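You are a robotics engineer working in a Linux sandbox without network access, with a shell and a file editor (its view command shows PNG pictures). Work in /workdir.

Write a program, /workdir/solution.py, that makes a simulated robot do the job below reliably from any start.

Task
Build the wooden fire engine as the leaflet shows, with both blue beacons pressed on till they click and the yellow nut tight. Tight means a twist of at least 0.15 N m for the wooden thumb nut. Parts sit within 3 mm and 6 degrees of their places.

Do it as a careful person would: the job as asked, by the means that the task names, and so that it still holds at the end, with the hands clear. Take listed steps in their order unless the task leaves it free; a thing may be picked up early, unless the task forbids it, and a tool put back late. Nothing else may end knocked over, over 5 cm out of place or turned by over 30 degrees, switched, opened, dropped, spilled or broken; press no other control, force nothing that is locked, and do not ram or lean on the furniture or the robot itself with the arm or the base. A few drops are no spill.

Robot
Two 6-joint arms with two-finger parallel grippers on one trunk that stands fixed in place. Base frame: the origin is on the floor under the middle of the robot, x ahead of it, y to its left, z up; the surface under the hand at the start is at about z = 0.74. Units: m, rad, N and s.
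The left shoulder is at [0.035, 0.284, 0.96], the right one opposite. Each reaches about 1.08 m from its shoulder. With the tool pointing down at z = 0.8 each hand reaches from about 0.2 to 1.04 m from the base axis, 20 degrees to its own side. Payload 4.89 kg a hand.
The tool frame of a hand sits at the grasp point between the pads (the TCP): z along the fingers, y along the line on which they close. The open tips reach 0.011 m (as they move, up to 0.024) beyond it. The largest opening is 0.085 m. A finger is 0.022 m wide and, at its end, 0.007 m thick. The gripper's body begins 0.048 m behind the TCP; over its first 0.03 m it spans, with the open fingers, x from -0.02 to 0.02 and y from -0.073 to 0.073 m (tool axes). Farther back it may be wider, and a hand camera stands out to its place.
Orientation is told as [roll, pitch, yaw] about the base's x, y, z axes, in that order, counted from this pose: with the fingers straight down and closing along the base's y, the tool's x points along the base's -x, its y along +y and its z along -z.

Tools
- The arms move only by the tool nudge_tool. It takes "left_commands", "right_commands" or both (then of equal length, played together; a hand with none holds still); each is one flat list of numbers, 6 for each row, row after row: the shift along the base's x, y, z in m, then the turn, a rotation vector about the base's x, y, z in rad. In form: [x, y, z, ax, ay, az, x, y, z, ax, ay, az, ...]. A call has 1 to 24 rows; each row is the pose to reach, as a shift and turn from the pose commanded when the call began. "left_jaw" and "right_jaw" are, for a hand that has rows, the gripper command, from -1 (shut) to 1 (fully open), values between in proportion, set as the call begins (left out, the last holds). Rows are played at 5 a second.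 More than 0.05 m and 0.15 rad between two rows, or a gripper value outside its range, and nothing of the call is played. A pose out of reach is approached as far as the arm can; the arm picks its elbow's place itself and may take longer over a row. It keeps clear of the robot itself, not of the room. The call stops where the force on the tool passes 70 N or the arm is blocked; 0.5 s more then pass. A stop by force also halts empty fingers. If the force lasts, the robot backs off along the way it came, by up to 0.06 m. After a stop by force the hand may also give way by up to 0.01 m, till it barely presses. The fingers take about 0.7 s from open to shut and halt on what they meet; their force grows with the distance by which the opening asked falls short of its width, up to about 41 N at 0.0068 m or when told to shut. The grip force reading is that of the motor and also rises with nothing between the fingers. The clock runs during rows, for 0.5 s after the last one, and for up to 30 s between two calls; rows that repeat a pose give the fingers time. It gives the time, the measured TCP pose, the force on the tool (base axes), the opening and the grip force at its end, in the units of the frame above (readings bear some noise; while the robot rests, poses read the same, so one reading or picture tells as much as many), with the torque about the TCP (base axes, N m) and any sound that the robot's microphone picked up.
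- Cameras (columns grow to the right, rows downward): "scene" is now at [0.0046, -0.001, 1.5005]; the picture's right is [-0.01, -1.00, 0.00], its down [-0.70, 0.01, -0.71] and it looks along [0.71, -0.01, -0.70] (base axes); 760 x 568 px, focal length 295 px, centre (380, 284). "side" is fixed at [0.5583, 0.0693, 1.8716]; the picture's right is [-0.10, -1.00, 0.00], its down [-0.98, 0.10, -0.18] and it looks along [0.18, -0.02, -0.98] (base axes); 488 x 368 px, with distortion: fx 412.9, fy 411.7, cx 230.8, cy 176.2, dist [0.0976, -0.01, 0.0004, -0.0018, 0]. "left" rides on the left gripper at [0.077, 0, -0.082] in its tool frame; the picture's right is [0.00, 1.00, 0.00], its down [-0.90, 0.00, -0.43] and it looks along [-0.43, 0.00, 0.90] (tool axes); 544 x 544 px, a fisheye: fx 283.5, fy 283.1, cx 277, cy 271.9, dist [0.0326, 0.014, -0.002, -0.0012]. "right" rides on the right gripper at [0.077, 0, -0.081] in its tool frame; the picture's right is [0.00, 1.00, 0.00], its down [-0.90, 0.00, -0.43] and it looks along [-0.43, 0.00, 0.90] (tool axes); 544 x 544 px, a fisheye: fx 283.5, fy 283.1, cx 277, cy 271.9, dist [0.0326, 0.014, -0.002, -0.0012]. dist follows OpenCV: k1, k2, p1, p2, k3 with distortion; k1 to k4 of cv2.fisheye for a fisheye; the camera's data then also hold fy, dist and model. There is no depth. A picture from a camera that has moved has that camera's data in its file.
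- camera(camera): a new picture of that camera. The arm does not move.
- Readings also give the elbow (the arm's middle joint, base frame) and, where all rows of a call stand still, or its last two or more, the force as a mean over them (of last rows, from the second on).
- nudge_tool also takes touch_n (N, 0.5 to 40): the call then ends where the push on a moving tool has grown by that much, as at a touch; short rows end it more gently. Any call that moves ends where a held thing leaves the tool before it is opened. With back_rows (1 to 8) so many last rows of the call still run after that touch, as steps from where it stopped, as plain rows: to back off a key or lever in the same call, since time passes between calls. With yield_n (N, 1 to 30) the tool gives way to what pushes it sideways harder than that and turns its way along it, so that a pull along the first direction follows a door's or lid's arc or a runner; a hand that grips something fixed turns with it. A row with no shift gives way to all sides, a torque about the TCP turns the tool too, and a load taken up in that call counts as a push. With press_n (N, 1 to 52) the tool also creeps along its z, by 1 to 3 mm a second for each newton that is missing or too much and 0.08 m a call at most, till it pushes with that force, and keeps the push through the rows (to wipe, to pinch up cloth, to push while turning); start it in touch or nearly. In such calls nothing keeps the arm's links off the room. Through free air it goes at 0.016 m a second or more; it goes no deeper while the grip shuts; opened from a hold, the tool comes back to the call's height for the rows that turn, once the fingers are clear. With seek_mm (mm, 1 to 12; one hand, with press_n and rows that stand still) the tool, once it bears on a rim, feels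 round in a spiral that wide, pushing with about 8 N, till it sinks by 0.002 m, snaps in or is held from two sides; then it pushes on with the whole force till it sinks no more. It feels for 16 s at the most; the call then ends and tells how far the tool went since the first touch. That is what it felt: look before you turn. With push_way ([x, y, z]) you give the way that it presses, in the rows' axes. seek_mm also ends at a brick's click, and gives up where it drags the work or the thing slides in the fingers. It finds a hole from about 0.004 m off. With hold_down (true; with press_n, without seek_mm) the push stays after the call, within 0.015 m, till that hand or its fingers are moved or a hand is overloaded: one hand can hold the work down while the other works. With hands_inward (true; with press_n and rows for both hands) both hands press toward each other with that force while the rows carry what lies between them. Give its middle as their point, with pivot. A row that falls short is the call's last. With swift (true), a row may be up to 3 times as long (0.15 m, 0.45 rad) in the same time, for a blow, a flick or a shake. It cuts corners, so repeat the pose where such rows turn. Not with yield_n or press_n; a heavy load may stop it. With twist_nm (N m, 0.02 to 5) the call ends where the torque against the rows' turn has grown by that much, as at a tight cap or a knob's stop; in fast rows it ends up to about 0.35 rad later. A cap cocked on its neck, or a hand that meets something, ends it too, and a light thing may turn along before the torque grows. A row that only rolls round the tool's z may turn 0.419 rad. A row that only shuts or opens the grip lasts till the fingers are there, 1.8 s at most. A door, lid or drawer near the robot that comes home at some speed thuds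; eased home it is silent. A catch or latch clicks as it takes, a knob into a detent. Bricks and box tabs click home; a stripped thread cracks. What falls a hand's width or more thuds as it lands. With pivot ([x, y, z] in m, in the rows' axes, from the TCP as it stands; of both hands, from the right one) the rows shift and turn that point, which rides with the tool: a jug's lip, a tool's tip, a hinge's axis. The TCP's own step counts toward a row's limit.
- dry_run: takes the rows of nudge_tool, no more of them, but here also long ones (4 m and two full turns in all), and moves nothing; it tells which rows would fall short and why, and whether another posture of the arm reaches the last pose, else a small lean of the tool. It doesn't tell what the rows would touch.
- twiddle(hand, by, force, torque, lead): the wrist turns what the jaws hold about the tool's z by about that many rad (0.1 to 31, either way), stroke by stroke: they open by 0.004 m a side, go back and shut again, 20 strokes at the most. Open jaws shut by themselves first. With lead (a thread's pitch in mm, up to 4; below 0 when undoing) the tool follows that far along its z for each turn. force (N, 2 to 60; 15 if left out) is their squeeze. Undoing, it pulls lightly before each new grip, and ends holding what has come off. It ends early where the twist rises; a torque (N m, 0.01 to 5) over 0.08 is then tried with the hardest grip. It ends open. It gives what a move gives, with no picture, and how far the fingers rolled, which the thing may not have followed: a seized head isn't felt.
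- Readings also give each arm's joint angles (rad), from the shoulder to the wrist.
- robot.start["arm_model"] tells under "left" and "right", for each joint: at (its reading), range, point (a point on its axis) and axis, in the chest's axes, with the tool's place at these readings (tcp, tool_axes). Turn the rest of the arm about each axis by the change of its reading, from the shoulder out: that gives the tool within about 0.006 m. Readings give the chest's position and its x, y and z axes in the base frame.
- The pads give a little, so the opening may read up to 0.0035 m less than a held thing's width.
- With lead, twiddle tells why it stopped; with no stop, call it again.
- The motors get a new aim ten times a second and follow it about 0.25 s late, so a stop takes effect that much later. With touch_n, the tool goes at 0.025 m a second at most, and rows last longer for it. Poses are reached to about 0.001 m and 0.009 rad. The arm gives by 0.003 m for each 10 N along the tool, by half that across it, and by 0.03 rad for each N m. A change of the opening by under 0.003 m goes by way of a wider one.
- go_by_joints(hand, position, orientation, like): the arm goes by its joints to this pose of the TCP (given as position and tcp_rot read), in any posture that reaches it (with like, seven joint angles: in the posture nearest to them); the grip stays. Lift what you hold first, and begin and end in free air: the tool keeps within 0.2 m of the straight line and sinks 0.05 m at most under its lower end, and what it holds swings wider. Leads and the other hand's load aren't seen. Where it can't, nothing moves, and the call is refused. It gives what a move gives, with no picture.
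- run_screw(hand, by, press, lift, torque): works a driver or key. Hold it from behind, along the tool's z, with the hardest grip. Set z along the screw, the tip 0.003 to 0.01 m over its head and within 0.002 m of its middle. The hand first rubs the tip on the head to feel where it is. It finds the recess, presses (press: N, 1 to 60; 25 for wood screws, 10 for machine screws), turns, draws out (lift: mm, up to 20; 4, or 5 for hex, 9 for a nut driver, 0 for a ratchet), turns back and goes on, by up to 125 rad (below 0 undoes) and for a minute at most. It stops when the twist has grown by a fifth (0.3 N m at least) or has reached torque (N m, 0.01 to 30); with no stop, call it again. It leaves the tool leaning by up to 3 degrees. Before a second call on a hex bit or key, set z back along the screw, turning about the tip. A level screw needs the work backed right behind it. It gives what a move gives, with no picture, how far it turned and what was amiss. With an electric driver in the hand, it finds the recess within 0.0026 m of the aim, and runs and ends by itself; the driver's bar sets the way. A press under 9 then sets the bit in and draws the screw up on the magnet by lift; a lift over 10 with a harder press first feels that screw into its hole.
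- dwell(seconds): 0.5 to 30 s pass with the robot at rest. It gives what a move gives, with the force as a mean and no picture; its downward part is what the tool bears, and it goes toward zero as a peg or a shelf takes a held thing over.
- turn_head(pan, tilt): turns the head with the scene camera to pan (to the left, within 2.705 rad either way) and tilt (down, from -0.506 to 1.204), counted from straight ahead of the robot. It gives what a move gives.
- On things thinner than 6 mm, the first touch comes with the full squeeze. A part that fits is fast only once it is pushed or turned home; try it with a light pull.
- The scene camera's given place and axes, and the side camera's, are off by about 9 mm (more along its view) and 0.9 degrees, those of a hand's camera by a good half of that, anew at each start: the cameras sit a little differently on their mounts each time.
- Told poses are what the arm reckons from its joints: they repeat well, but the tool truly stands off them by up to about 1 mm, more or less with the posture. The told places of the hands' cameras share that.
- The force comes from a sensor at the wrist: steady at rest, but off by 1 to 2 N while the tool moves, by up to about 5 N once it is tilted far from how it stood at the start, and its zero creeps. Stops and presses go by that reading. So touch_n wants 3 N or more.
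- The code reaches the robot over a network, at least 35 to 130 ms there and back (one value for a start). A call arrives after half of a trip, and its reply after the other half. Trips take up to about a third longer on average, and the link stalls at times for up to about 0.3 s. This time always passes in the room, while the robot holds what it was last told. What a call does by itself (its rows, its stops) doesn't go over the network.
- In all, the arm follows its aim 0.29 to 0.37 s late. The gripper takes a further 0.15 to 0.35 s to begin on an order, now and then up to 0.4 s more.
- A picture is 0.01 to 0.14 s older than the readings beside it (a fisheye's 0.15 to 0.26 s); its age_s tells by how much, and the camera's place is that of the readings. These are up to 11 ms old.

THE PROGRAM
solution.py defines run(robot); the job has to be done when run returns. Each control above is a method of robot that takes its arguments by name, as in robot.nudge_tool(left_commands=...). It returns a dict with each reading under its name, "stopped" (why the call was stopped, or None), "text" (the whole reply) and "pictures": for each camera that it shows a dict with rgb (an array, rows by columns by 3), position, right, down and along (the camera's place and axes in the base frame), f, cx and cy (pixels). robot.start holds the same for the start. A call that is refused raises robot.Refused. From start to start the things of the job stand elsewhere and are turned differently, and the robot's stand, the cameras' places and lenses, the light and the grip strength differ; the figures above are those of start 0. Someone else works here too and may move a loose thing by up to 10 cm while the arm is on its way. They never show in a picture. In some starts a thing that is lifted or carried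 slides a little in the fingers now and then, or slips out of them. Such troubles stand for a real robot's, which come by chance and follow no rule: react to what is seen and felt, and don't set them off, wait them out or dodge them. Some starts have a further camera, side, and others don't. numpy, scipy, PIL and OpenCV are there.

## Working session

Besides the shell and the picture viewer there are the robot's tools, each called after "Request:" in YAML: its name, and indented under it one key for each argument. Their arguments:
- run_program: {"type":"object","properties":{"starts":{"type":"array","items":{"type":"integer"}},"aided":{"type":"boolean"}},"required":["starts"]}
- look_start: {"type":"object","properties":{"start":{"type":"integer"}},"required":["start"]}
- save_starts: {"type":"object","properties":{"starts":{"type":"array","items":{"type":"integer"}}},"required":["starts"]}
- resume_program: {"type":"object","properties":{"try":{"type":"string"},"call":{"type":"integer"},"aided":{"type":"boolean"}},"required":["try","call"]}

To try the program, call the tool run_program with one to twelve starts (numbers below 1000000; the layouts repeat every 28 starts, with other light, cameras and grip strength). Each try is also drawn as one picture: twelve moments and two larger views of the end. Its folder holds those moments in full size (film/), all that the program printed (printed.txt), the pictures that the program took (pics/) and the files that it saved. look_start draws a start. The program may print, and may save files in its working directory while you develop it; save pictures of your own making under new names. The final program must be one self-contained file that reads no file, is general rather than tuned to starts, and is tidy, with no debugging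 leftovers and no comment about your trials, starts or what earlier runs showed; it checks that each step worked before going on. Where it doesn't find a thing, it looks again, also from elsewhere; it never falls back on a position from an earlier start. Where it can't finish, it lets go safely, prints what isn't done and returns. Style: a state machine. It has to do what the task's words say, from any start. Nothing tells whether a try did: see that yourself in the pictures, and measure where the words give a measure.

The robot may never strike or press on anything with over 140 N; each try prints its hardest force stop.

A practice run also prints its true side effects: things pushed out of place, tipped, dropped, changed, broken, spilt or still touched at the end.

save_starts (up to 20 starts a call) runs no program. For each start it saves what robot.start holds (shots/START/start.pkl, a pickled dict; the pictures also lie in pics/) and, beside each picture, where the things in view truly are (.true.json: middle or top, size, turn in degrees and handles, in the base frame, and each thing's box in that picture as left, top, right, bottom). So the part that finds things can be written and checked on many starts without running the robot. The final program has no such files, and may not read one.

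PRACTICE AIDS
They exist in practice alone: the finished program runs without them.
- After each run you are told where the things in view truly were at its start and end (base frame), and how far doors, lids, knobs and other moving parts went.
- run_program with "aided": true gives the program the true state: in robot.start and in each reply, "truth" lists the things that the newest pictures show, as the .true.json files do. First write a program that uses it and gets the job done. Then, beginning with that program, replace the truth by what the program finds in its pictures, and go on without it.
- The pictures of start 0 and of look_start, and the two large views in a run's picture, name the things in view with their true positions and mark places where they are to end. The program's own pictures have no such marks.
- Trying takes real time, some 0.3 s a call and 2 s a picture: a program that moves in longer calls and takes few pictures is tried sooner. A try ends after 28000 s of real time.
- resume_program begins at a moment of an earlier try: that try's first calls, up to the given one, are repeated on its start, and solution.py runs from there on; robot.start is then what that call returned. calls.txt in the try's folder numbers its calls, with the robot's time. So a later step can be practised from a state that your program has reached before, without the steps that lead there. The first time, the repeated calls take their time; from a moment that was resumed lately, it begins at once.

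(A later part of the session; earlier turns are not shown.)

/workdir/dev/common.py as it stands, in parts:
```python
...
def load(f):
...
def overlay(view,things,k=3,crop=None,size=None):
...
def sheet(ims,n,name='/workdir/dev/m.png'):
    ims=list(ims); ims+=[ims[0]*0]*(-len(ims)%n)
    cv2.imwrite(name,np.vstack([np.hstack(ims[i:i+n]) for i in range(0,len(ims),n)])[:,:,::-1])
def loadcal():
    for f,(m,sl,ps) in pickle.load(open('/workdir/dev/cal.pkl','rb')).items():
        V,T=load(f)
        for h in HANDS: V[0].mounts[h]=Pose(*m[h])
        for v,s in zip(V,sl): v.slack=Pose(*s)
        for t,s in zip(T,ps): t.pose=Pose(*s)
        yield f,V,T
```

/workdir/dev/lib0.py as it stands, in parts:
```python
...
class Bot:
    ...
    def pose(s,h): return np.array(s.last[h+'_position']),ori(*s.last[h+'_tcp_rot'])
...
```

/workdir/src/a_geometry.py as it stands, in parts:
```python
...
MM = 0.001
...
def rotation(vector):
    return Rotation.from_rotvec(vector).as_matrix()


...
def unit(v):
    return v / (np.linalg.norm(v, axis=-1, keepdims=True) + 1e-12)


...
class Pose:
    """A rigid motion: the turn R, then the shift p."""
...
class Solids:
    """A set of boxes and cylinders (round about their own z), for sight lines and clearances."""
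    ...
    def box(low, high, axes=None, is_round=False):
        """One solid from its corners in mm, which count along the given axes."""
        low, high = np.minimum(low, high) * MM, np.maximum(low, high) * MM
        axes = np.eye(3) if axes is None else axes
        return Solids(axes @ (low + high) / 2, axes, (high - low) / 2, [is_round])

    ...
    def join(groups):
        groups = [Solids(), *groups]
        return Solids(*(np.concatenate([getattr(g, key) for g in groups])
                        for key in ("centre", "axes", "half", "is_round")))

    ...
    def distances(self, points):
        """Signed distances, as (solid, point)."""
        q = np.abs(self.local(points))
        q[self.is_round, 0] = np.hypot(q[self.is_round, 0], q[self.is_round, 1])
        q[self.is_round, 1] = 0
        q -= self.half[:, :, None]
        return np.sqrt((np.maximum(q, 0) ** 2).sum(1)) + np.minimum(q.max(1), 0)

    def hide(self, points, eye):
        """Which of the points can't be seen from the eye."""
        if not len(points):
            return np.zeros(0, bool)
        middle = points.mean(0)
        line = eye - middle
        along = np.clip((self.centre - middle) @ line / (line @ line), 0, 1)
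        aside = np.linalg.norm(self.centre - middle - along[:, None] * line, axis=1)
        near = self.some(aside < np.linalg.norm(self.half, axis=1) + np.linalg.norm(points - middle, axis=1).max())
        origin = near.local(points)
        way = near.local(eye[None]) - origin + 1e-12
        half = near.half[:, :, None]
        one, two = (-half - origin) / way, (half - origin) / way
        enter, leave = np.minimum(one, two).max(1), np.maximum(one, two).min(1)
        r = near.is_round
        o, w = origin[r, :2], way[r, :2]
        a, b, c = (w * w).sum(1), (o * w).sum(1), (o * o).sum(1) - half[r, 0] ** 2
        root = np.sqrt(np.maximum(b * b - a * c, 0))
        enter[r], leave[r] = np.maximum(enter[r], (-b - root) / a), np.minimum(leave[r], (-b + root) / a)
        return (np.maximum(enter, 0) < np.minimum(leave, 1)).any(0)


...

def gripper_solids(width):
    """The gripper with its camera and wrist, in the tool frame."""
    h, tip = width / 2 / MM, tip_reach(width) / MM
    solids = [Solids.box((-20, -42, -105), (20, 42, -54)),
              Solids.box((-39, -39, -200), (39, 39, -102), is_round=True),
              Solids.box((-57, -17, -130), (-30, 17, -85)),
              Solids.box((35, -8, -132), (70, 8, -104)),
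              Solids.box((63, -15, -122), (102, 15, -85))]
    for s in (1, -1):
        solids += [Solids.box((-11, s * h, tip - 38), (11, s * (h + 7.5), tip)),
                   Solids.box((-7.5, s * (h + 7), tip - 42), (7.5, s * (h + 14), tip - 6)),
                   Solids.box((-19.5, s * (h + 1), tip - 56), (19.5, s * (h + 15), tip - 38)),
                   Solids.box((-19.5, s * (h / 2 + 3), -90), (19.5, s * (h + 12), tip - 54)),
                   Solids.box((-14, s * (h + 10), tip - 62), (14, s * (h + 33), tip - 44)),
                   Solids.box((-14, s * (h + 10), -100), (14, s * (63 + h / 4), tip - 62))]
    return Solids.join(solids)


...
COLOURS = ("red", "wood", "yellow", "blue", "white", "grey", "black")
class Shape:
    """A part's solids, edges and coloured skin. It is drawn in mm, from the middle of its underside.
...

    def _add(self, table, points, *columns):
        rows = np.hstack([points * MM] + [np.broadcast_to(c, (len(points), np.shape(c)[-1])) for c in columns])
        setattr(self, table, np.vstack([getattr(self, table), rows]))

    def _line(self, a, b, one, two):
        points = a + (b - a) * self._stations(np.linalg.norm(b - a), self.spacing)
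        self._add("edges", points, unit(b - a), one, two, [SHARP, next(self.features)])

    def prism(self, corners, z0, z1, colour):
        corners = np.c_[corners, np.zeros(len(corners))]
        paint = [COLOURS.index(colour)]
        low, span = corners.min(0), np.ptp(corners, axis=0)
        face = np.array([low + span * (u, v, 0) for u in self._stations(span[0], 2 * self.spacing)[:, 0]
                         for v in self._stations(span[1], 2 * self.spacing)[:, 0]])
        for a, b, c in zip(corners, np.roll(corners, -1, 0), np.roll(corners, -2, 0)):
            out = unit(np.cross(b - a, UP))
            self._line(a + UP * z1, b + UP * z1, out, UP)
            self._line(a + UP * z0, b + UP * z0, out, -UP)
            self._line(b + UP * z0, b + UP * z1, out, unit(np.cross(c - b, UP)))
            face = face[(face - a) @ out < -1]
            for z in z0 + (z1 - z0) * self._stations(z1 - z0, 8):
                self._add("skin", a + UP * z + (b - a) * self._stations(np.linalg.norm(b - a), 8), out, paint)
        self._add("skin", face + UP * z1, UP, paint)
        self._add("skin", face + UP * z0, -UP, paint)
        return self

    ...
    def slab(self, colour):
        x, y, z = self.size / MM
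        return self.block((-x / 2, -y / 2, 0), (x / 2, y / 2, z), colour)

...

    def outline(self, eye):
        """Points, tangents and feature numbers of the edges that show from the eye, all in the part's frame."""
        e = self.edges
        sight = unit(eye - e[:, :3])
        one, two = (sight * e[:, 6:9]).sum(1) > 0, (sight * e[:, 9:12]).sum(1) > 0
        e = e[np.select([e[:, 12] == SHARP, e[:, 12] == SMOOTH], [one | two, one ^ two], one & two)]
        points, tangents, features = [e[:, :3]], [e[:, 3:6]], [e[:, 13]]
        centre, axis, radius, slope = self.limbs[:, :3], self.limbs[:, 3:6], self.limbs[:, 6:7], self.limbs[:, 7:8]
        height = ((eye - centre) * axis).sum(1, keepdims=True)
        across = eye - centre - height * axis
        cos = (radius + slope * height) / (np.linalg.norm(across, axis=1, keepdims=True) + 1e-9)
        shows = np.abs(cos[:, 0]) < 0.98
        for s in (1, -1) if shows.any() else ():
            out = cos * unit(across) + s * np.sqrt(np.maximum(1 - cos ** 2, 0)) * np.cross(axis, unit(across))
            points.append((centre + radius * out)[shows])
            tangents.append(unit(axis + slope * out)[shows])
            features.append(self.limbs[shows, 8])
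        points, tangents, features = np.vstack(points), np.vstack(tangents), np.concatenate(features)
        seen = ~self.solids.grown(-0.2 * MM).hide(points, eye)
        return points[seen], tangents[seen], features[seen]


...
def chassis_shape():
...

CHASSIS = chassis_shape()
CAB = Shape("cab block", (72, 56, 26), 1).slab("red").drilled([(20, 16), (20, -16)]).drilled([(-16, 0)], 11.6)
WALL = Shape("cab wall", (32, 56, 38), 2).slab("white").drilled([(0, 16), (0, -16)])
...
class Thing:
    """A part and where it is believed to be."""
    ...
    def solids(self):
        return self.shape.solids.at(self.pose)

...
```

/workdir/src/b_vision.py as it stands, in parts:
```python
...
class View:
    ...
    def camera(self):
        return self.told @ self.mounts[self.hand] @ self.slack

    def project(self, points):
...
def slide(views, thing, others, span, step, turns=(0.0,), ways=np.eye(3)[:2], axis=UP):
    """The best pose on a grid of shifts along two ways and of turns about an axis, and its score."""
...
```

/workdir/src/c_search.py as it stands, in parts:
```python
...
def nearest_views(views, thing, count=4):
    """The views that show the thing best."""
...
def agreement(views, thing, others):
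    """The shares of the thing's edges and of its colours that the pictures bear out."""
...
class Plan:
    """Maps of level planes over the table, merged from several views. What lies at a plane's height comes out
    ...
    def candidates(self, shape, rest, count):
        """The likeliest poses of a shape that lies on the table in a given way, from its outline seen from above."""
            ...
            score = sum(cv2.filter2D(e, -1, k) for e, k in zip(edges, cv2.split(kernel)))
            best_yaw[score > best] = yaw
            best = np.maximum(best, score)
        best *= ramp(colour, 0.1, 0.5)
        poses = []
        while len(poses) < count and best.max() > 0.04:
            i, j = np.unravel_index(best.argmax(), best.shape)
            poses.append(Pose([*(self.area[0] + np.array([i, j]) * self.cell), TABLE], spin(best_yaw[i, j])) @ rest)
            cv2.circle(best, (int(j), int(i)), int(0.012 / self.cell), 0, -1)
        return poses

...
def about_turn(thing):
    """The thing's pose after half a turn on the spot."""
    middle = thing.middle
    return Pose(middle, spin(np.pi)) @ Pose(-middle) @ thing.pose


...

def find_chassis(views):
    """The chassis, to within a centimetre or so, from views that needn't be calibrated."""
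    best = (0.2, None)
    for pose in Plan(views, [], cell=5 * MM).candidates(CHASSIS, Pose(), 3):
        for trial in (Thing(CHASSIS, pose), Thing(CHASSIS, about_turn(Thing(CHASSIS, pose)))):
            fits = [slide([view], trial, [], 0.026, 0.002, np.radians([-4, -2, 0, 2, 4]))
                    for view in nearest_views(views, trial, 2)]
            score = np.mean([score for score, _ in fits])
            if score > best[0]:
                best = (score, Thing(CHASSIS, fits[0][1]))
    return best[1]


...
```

View /workdir/dev/m.png

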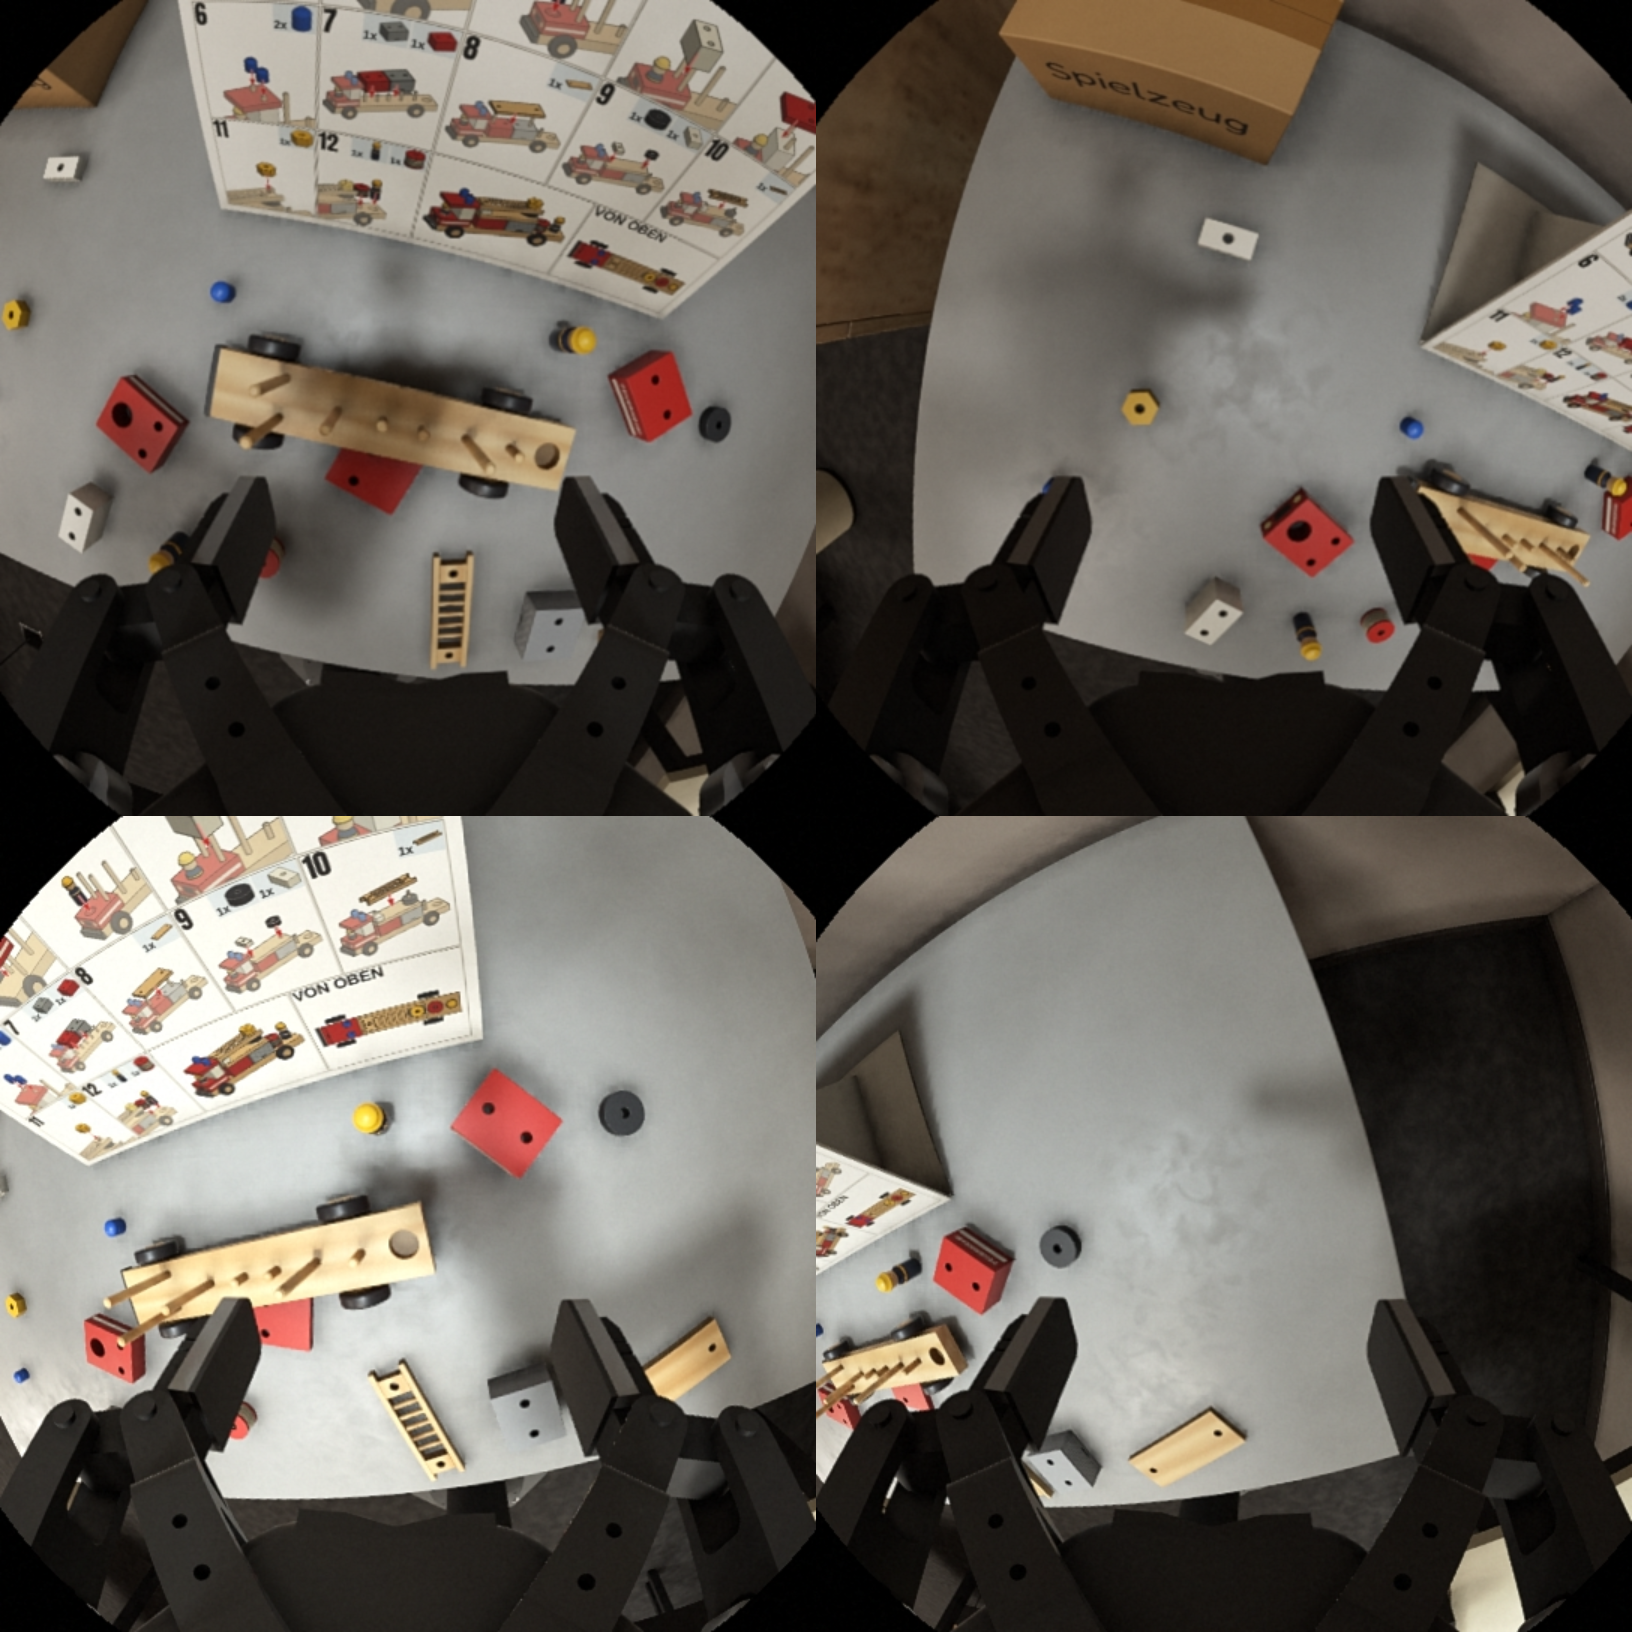

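```bash
cd /workdir && export OMP_NUM_THREADS=1 && cat > dev/t.py <<'E'
from common import *
from scipy.optimize import least_squares
np.set_printoptions(precision=4)
f,V,T=[x for x in loadcal() if 'start29' in x[0]][0]
def at(v,u,z=TABLE):
    return np.r_[least_squares(lambda p:v.project(np.r_[p,z])-np.array(u)/1.5,v.camera.p[:2]+.01).x,z]
a=at(V[4],(221,209)); b=at(V[4],(662,319)); print(a,b,at(V[5],(606,345)),at(V[5],(663,163)),at(V[13],(87,349)),at(V[13],(482,223)),at(V[14],(136,381)),at(V[14],(82,214)))
for z in(.8,.85,.88,.9,.92,.95,1.0): print(at(V[4],(178,0),z),at(V[13],(462,0),z),at(V[5],(816,209),z))
print('box',at(V[5],(452,164)),at(V[5],(239,99)),at(V[4],(97,106)))
for z in(.8,.81,.82,.83,.84):print(at(V[5],(482,118),z),at(V[5],(184,37),z))
print(T[0].pose.p)
for s,pts in ((1,[(619-440,21),(718-440,27),(616-440,105),(527-440,50),(578-440,46),(574-440,63),(523-440,67),(529-440,88),(577-440,84)]),(9,[(594-440,441-420),(716-440,441-420),(599-440,526-420),(711-440,525-420)])):
    p=pickle.load(open(f'shots/{s}/start.pkl','rb'))['pictures']['scene']
    for u,v in pts:
        d=p['right']*(u+170-p['cx'])/p['f']+p['down']*(v+140-p['cy'])/p['f']+p['along']
        print(s,[p['position']+d*(z-p['position'][2])/d[2] for z in (.74,.83,1.0,1.03)])
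E
python dev/t.py
```

```text
[1.0133 0.2709 0.74  ] [ 1.0183 -0.1577  0.74  ] [1.0152 0.2633 0.74  ] [1.2074 0.2657 0.74  ] [1.0146 0.2757 0.74  ] [ 1.017  -0.1524  0.74  ] [ 1.0174 -0.1488  0.74  ] [ 1.2102 -0.1471  0.74  ]
[1.1968 0.3586 0.8   ] [ 1.201  -0.1798  0.8   ] [1.2387 0.1051 0.8   ]
[1.1526 0.3158 0.85  ] [ 1.1551 -0.1666  0.85  ] [1.1963 0.1655 0.85  ]
[1.126  0.2901 0.88  ] [ 1.1275 -0.1587  0.88  ] [1.1709 0.2017 0.88  ]
[1.1083 0.273  0.9   ] [ 1.1091 -0.1535  0.9   ] [1.1539 0.2259 0.9   ]
[1.0906 0.2558 0.92  ] [ 1.0907 -0.1482  0.92  ] [1.137  0.2501 0.92  ]
[1.0641 0.2301 0.95  ] [ 1.0631 -0.1403  0.95  ] [1.1116 0.2863 0.95  ]
[1.0198 0.1873 1.    ] [ 1.0172 -0.1272  1.    ] [1.0692 0.3468 1.    ]
box [1.1121 0.4527 0.74  ] [1.1167 0.6489 0.74  ] [1.1117 0.4551 0.74  ]
[1.1334 0.4465 0.8   ] [1.1397 0.6877 0.8   ]
[1.1285 0.4472 0.81  ] [1.1345 0.6803 0.81  ]
[1.1235 0.4479 0.82  ] [1.1294 0.6729 0.82  ]
[1.1186 0.4485 0.83  ] [1.1242 0.6655 0.83  ]
[1.1136 0.4492 0.84  ] [1.119  0.6581 0.84  ]
[0.8668 0.077  0.7402]
1 [array([1.8482, 0.4168, 0.74  ]), array([1.6312, 0.369 , 0.83  ]), array([1.2212, 0.2788, 1.    ]), array([1.1488, 0.2629, 1.03  ])]
1 [array([ 1.8335, -0.1458,  0.74  ]), array([ 1.6182, -0.1273,  0.83  ]), array([ 1.2115, -0.0923,  1.    ]), array([ 1.1397, -0.0861,  1.03  ])]
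1 [array([1.0403, 0.2725, 0.74  ]), array([0.9184, 0.2418, 0.83  ]), array([0.6882, 0.1836, 1.    ]), array([0.6476, 0.1734, 1.03  ])]
1 [array([1.4412, 0.8011, 0.74  ]), array([1.2721, 0.708 , 0.83  ]), array([0.9527, 0.5323, 1.    ]), array([0.8963, 0.5013, 1.03  ])]
1 [array([1.5141, 0.5625, 0.74  ]), array([1.3364, 0.4976, 0.83  ]), array([1.0007, 0.3749, 1.    ]), array([0.9415, 0.3533, 1.03  ])]
1 [array([1.3433, 0.5324, 0.74  ]), array([1.1857, 0.471 , 0.83  ]), array([0.8881, 0.3551, 1.    ]), array([0.8356, 0.3346, 1.03  ])]
1 [array([1.2789, 0.7535, 0.74  ]), array([1.1289, 0.6661, 0.83  ]), array([0.8456, 0.501 , 1.    ]), array([0.7956, 0.4718, 1.03  ])]
1 [array([1.1148, 0.6583, 0.74  ]), array([0.9842, 0.5821, 0.83  ]), array([0.7374, 0.4381, 1.    ]), array([0.6938, 0.4127, 1.03  ])]
1 [array([1.1694, 0.4674, 0.74  ]), array([1.0323, 0.4136, 0.83  ]), array([0.7734, 0.3122, 1.    ]), array([0.7277, 0.2943, 1.03  ])]
9 [array([1.783 , 0.4269, 0.74  ]), array([1.5737, 0.3774, 0.83  ]), array([1.1784, 0.2838, 1.    ]), array([1.1086, 0.2673, 1.03  ])]
9 [array([ 1.8275, -0.22  ,  0.74  ]), array([ 1.613 , -0.1933,  0.83  ]), array([ 1.2078, -0.143 ,  1.    ]), array([ 1.1362, -0.1341,  1.03  ])]
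9 [array([1.0328, 0.2662, 0.74  ]), array([0.9119, 0.2356, 0.83  ]), array([0.6835, 0.1778, 1.    ]), array([0.6432, 0.1676, 1.03  ])]
9 [array([ 1.0675, -0.1478,  0.74  ]), array([ 0.9425, -0.1296,  0.83  ]), array([ 0.7064, -0.0953,  1.    ]), array([ 0.6647, -0.0892,  1.03  ])]
```

```bash
cd /workdir && export OMP_NUM_THREADS=1 && python - <<'E'
import re
p='src/a_geometry.py'; s=open(p).read()
s=s.replace('''    def hide(self, points, eye):''','''    def bounds(self):
        """The lowest and the highest corner of a box along the frame's axes that holds them all."""
        spans = np.abs(self.axes * self.half[:, None])
        spans = np.where(self.is_round[:, None], np.hypot(spans[..., 0], spans[..., 1]) + spans[..., 2], spans.sum(2))
        return (self.centre - spans).min(0), (self.centre + spans).max(0)

    def gap(self, points, enough):
        """The least distance to any of the points, or enough if it is more."""
        low, high = self.bounds()
        points = points[((points > low - enough) & (points < high + enough)).all(1)]
        return self.distances(points).min(initial=enough)

    def surface(self, spacing):
        """Points all over the solids' faces and edges."""
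        points = []
        for centre, axes, half, is_round in zip(self.centre, self.axes, self.half, self.is_round):
            q = np.stack(np.meshgrid(*(np.linspace(-1, 1, int(2 * h / spacing) + 2) for h in half)), -1).reshape(-1, 3)
            q = q[np.abs(q).max(1) > 0.999]
            if is_round:
                q[:, :2] = unit(q[:, :2]) * np.abs(q[:, :2]).max(1, keepdims=True)
            points.append(centre + q * half @ axes.T)
        return np.vstack(points)

    def hide(self, points, eye):''')
s=s.replace('''def gripper_solids(width):''','''@functools.lru_cache(maxsize=256)
def gripper_solids(width):''')
s=s.replace('''    def outline(self, eye):''','''    @functools.cached_property
    def cloud(self):
        return self.solids.surface(0.007 if self.size.prod() < 0.002 or self is CHASSIS else 0.012)

    def outline(self, eye):''')
s=s.replace('''CHASSIS = chassis_shape()
''','''def leaflet_shape():
    """The card leans back on its stand. It is drawn from the middle of its lower edge."""
    shape = Shape("leaflet", (190, 420, 258), 1)
    axes = rotation([0, np.radians(30), 0])
    shape.solids = Solids.join([Solids.box((0, -210, 0), (4, 210, 300), axes), Solids.box((0, -210, 0), (192, 210, 4))])
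    front, across, rise = -axes[:, 0], axes[:, 1], axes[:, 2]
    shape.line(-210 * across, 210 * across, front, -rise)
    for s in (1, -1):
        shape.line(210 * s * across, 210 * s * across + 180 * rise, front, s * across)
    shape.add("skin", np.outer(np.linspace(-200, 200, 20), across) + 4 * rise, front, [COLOURS.index("white")])
    return shape


LEAFLET = leaflet_shape()
CARTON = Shape("carton", (130, 200, 100), 2).slab("wood")
CHASSIS = chassis_shape()
''')
s=s.replace('self._add(','self.add(').replace('def _add(','def add(').replace('self._line(','self.line(').replace('def _line(','def line(')
open(p,'w').write(s)
p='src/c_search.py'; s=open(p).read()
a=s.index('def find_chassis'); b=s.index('SURE =')
s=s[:a]+'''def find_large(plan, shape, tries):
    """A large thing, to within a centimetre or so even where the views aren't calibrated yet."""
    best = (0.2, None)
    for pose in plan.candidates(shape, Pose(), tries):
        for trial in (Thing(shape, pose), Thing(shape, about_turn(Thing(shape, pose)))):
            fits = [slide([view], trial, [], 0.026, 0.002, np.radians([-4, -2, 0, 2, 4]))
                    for view in nearest_views(plan.views, trial, 2)]
            score = np.mean([score for score, _ in fits])
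            if score > best[0]:
                best = (score, Thing(shape, fits[0][1]))
    find_large.score = best[0]  # DEV
    return best[1]


'''+s[b:]
s=s.replace("int(0.012 / self.cell), 0, -1)","int(max(0.012, radius / 3 - 0.02) / self.cell), 0, -1)")
open(p,'w').write(s)
E
cat > dev/t.py <<'E'
from common import *
np.set_printoptions(precision=3)
ims=[]
for f,V,T in loadcal():
    if '006' not in f: continue
    t0=time.time(); plan=Plan(V,[T[0]],cell=5*MM); o=[]
    for s,n in((LEAFLET,10),(CARTON,3)):
        t=find_large(plan,s,n)
        if t is None: print('none');continue
        near=nearest_views(V,t); fit(near,t,T); o.append(t)
        print(f[9:16],s.name,'%.2f'%find_large.score,t.pose.p,'%.1f'%np.degrees(t.pose.yaw),np.array(agreement(near,t,T)),end=' | ')
    print('%.1f'%(time.time()-t0)); ims.append(overlay(V[5],o,2,size=540))
sheet(ims[:6],3)
E
python dev/t.py
```

```text
start29 leaflet 0.68 [0.582 0.061 0.74 ] -179.9 [0.8 0.5] | none
3.6
start36 leaflet 0.68 [0.581 0.06  0.74 ] -179.9 [0.803 0.5  ] | start36 carton 0.21 [1.16  0.562 0.74 ] -172.4 [0.304 0.681] | 3.4
start39 leaflet 0.74 [ 0.579 -0.022  0.74 ] 179.9 [0.899 0.5  ] | start39 carton 0.41 [1.176 0.351 0.74 ] -2.0 [0.556 0.979] | 3.5
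start40 leaflet 0.70 [0.579 0.052 0.74 ] 179.8 [0.815 0.5  ] | start40 carton 0.45 [1.176 0.45  0.74 ] -2.0 [0.591 0.997] | 3.4
start41 leaflet 0.66 [0.58  0.101 0.74 ] 179.9 [0.797 0.5  ] | start41 carton 0.35 [1.172 0.452 0.741] 0.6 [0.526 0.952] | 3.5
start43 leaflet 0.66 [ 0.58 -0.04  0.74] 180.0 [0.795 0.5  ] | start43 carton 0.51 [1.176 0.499 0.74 ] -2.0 [0.695 0.998] | 3.4
start47 leaflet 0.67 [0.58  0.015 0.74 ] -180.0 [0.811 0.5  ] | start47 carton 0.41 [1.176 0.352 0.741] 178.0 [0.556 0.997] | 3.3
start51 leaflet 0.69 [0.58 0.05 0.74] 179.9 [0.816 0.5  ] | start51 carton 0.20 [1.002 0.699 0.74 ] -90.1 [0.208 0.628] | 3.4
start52 leaflet 0.68 [ 0.581 -0.115  0.74 ] -179.8 [0.816 0.5  ] | start52 carton 0.49 [1.176 0.45  0.74 ] -2.3 [0.611 0.997] | 3.1
start55 leaflet 0.67 [ 1.039 -0.069  0.741] -2.0 [0.816 0.5  ] | start55 carton 0.44 [1.182 0.447 0.739] -3.0 [0.426 0.987] | 3.4
```

View /workdir/dev/m.png

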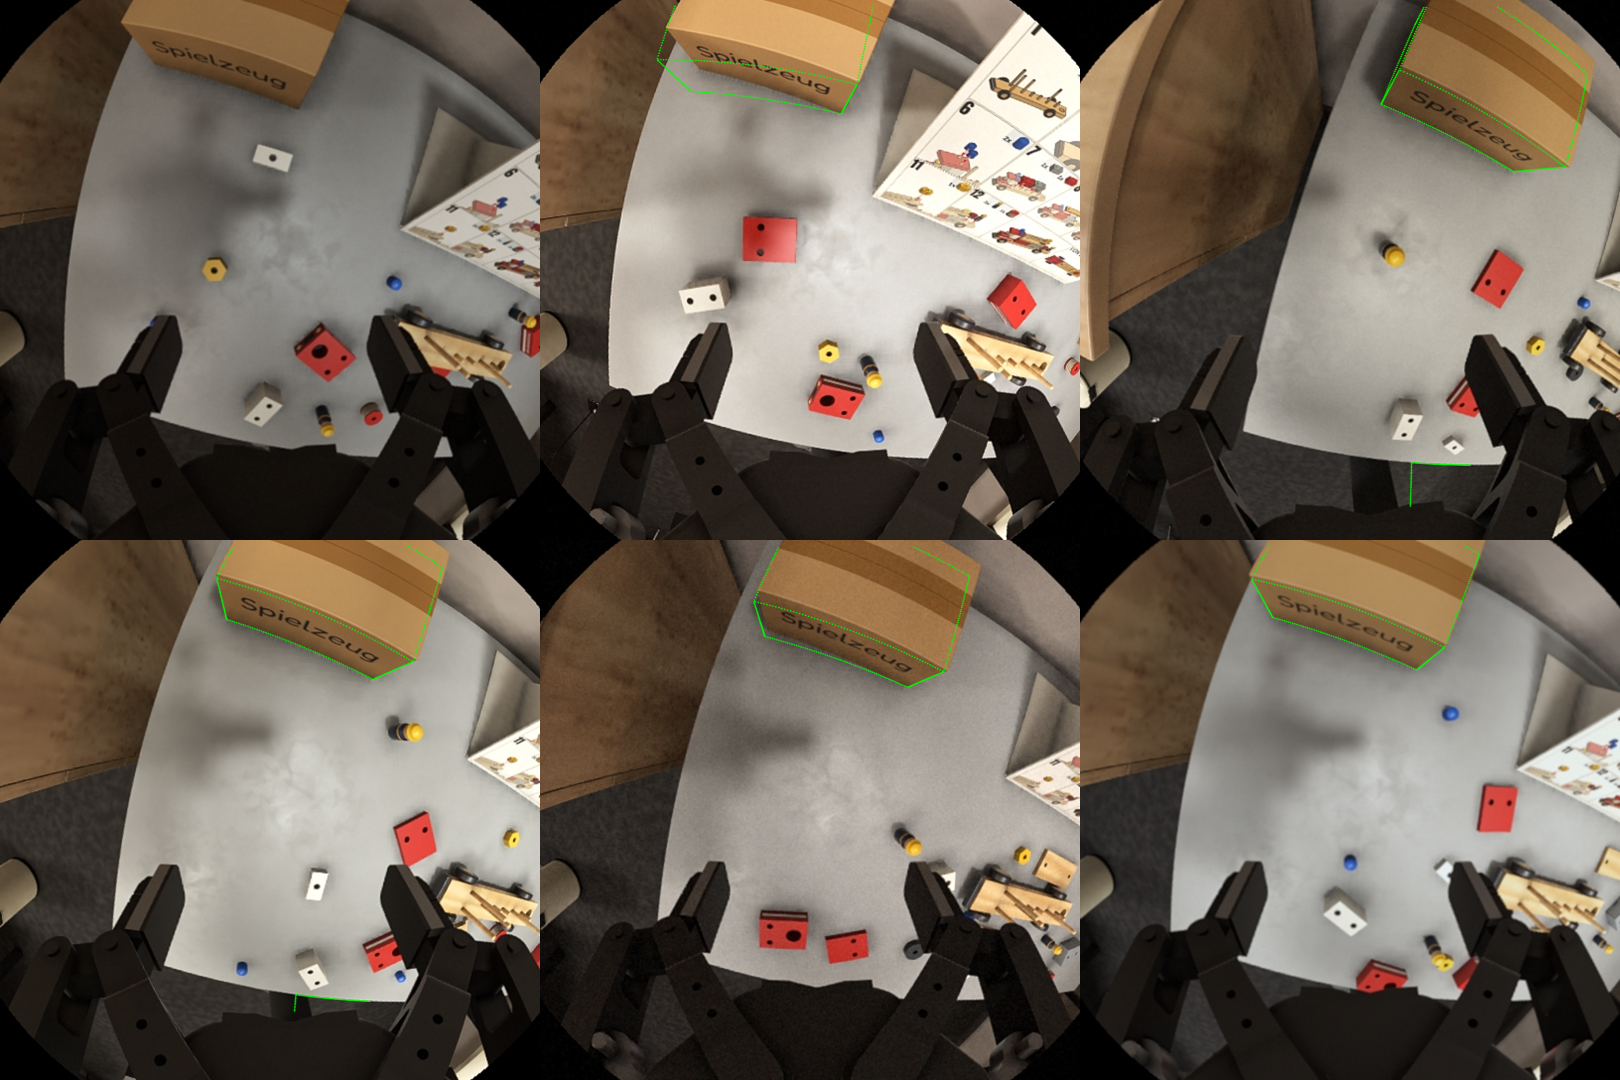

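```bash
cd /workdir && export OMP_NUM_THREADS=1 && sed -i 's/"carton", (130, 200, 100)/"carton", (150, 200, 100)/' src/a_geometry.py && cat > dev/t.py <<'E'
from common import *
np.set_printoptions(precision=3)
ims=[]
for f,V,T in loadcal():
    if '006' not in f: continue
    t0=time.time(); plan=Plan(V,[T[0]],np.array([[T[0].pose.p[0],-.78],[1.36,.78]]),cell=5*MM); o=[]
    for s,n in((LEAFLET,6),(CARTON,8)):
        t=find_large(plan,s,n)
        if t is None: print('none');continue
        near=nearest_views(V,t); fit(near,t,T); o.append(t)
        print(f[9:16],s.name,'%.2f'%find_large.score,t.pose.p,'%.1f'%np.degrees(t.pose.yaw),np.array(agreement(near,t,T)),end=' | ')
    print('%.1f'%(time.time()-t0),T[0].pose.p[:2])
E
python dev/t.py
```

```text
start29 leaflet 0.66 [1.016 0.057 0.742] 0.3 [0.785 0.5  ] | start29 carton 0.20 [1.007 0.715 0.74 ] -89.9 [0.174 0.61 ] | 3.1 [0.867 0.077]
start36 leaflet 0.57 [1.025 0.17  0.742] 0.8 [0.819 0.5  ] | start36 carton 0.23 [1.17  0.455 0.74 ] -19.8 [0.244 0.429] | 3.1 [0.866 0.077]
start39 leaflet 0.60 [ 1.035 -0.197  0.742] 3.4 [0.731 0.5  ] | start39 carton 0.52 [1.186 0.351 0.74 ] 178.1 [0.599 0.98 ] | 3.3 [ 0.886 -0.135]
start40 leaflet 0.63 [ 1.068 -0.035  0.741] -0.7 [0.797 0.5  ] | start40 carton 0.47 [1.188 0.448 0.74 ] 176.7 [0.507 0.995] | 3.0 [ 0.864 -0.025]
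start41 leaflet 0.65 [ 1.049 -0.058  0.74 ] -1.3 [0.84 0.5 ] | start41 carton 0.47 [1.187 0.449 0.741] -2.4 [0.594 0.994] | 3.1 [ 0.865 -0.025]
start43 leaflet 0.65 [1.048 0.009 0.74 ] 1.9 [0.828 0.5  ] | start43 carton 0.52 [1.186 0.499 0.74 ] 177.8 [0.662 0.997] | 3.0 [0.865 0.025]
start47 leaflet 0.62 [ 1.062 -0.084  0.741] 1.3 [0.814 0.5  ] | start47 carton 0.55 [1.189 0.349 0.74 ] 176.1 [0.41 0.99] | 3.0 [ 0.865 -0.123]
start51 leaflet 0.64 [1.049 0.076 0.741] 1.2 [0.768 0.5  ] | start51 carton 0.27 [1.173 0.549 0.741] -3.0 [0.421 0.923] | 3.5 [0.863 0.099]
start52 leaflet 0.60 [ 1.051 -0.027  0.74 ] -6.1 [0.836 0.5  ] | start52 carton 0.50 [1.186 0.45  0.74 ] 177.9 [0.629 0.997] | 3.1 [ 0.841 -0.061]
start55 leaflet 0.68 [ 1.039 -0.069  0.741] -2.0 [0.815 0.5  ] | start55 carton 0.45 [1.188 0.451 0.74 ] -2.0 [0.69  0.997] | 3.2 [ 0.816 -0.045]
```

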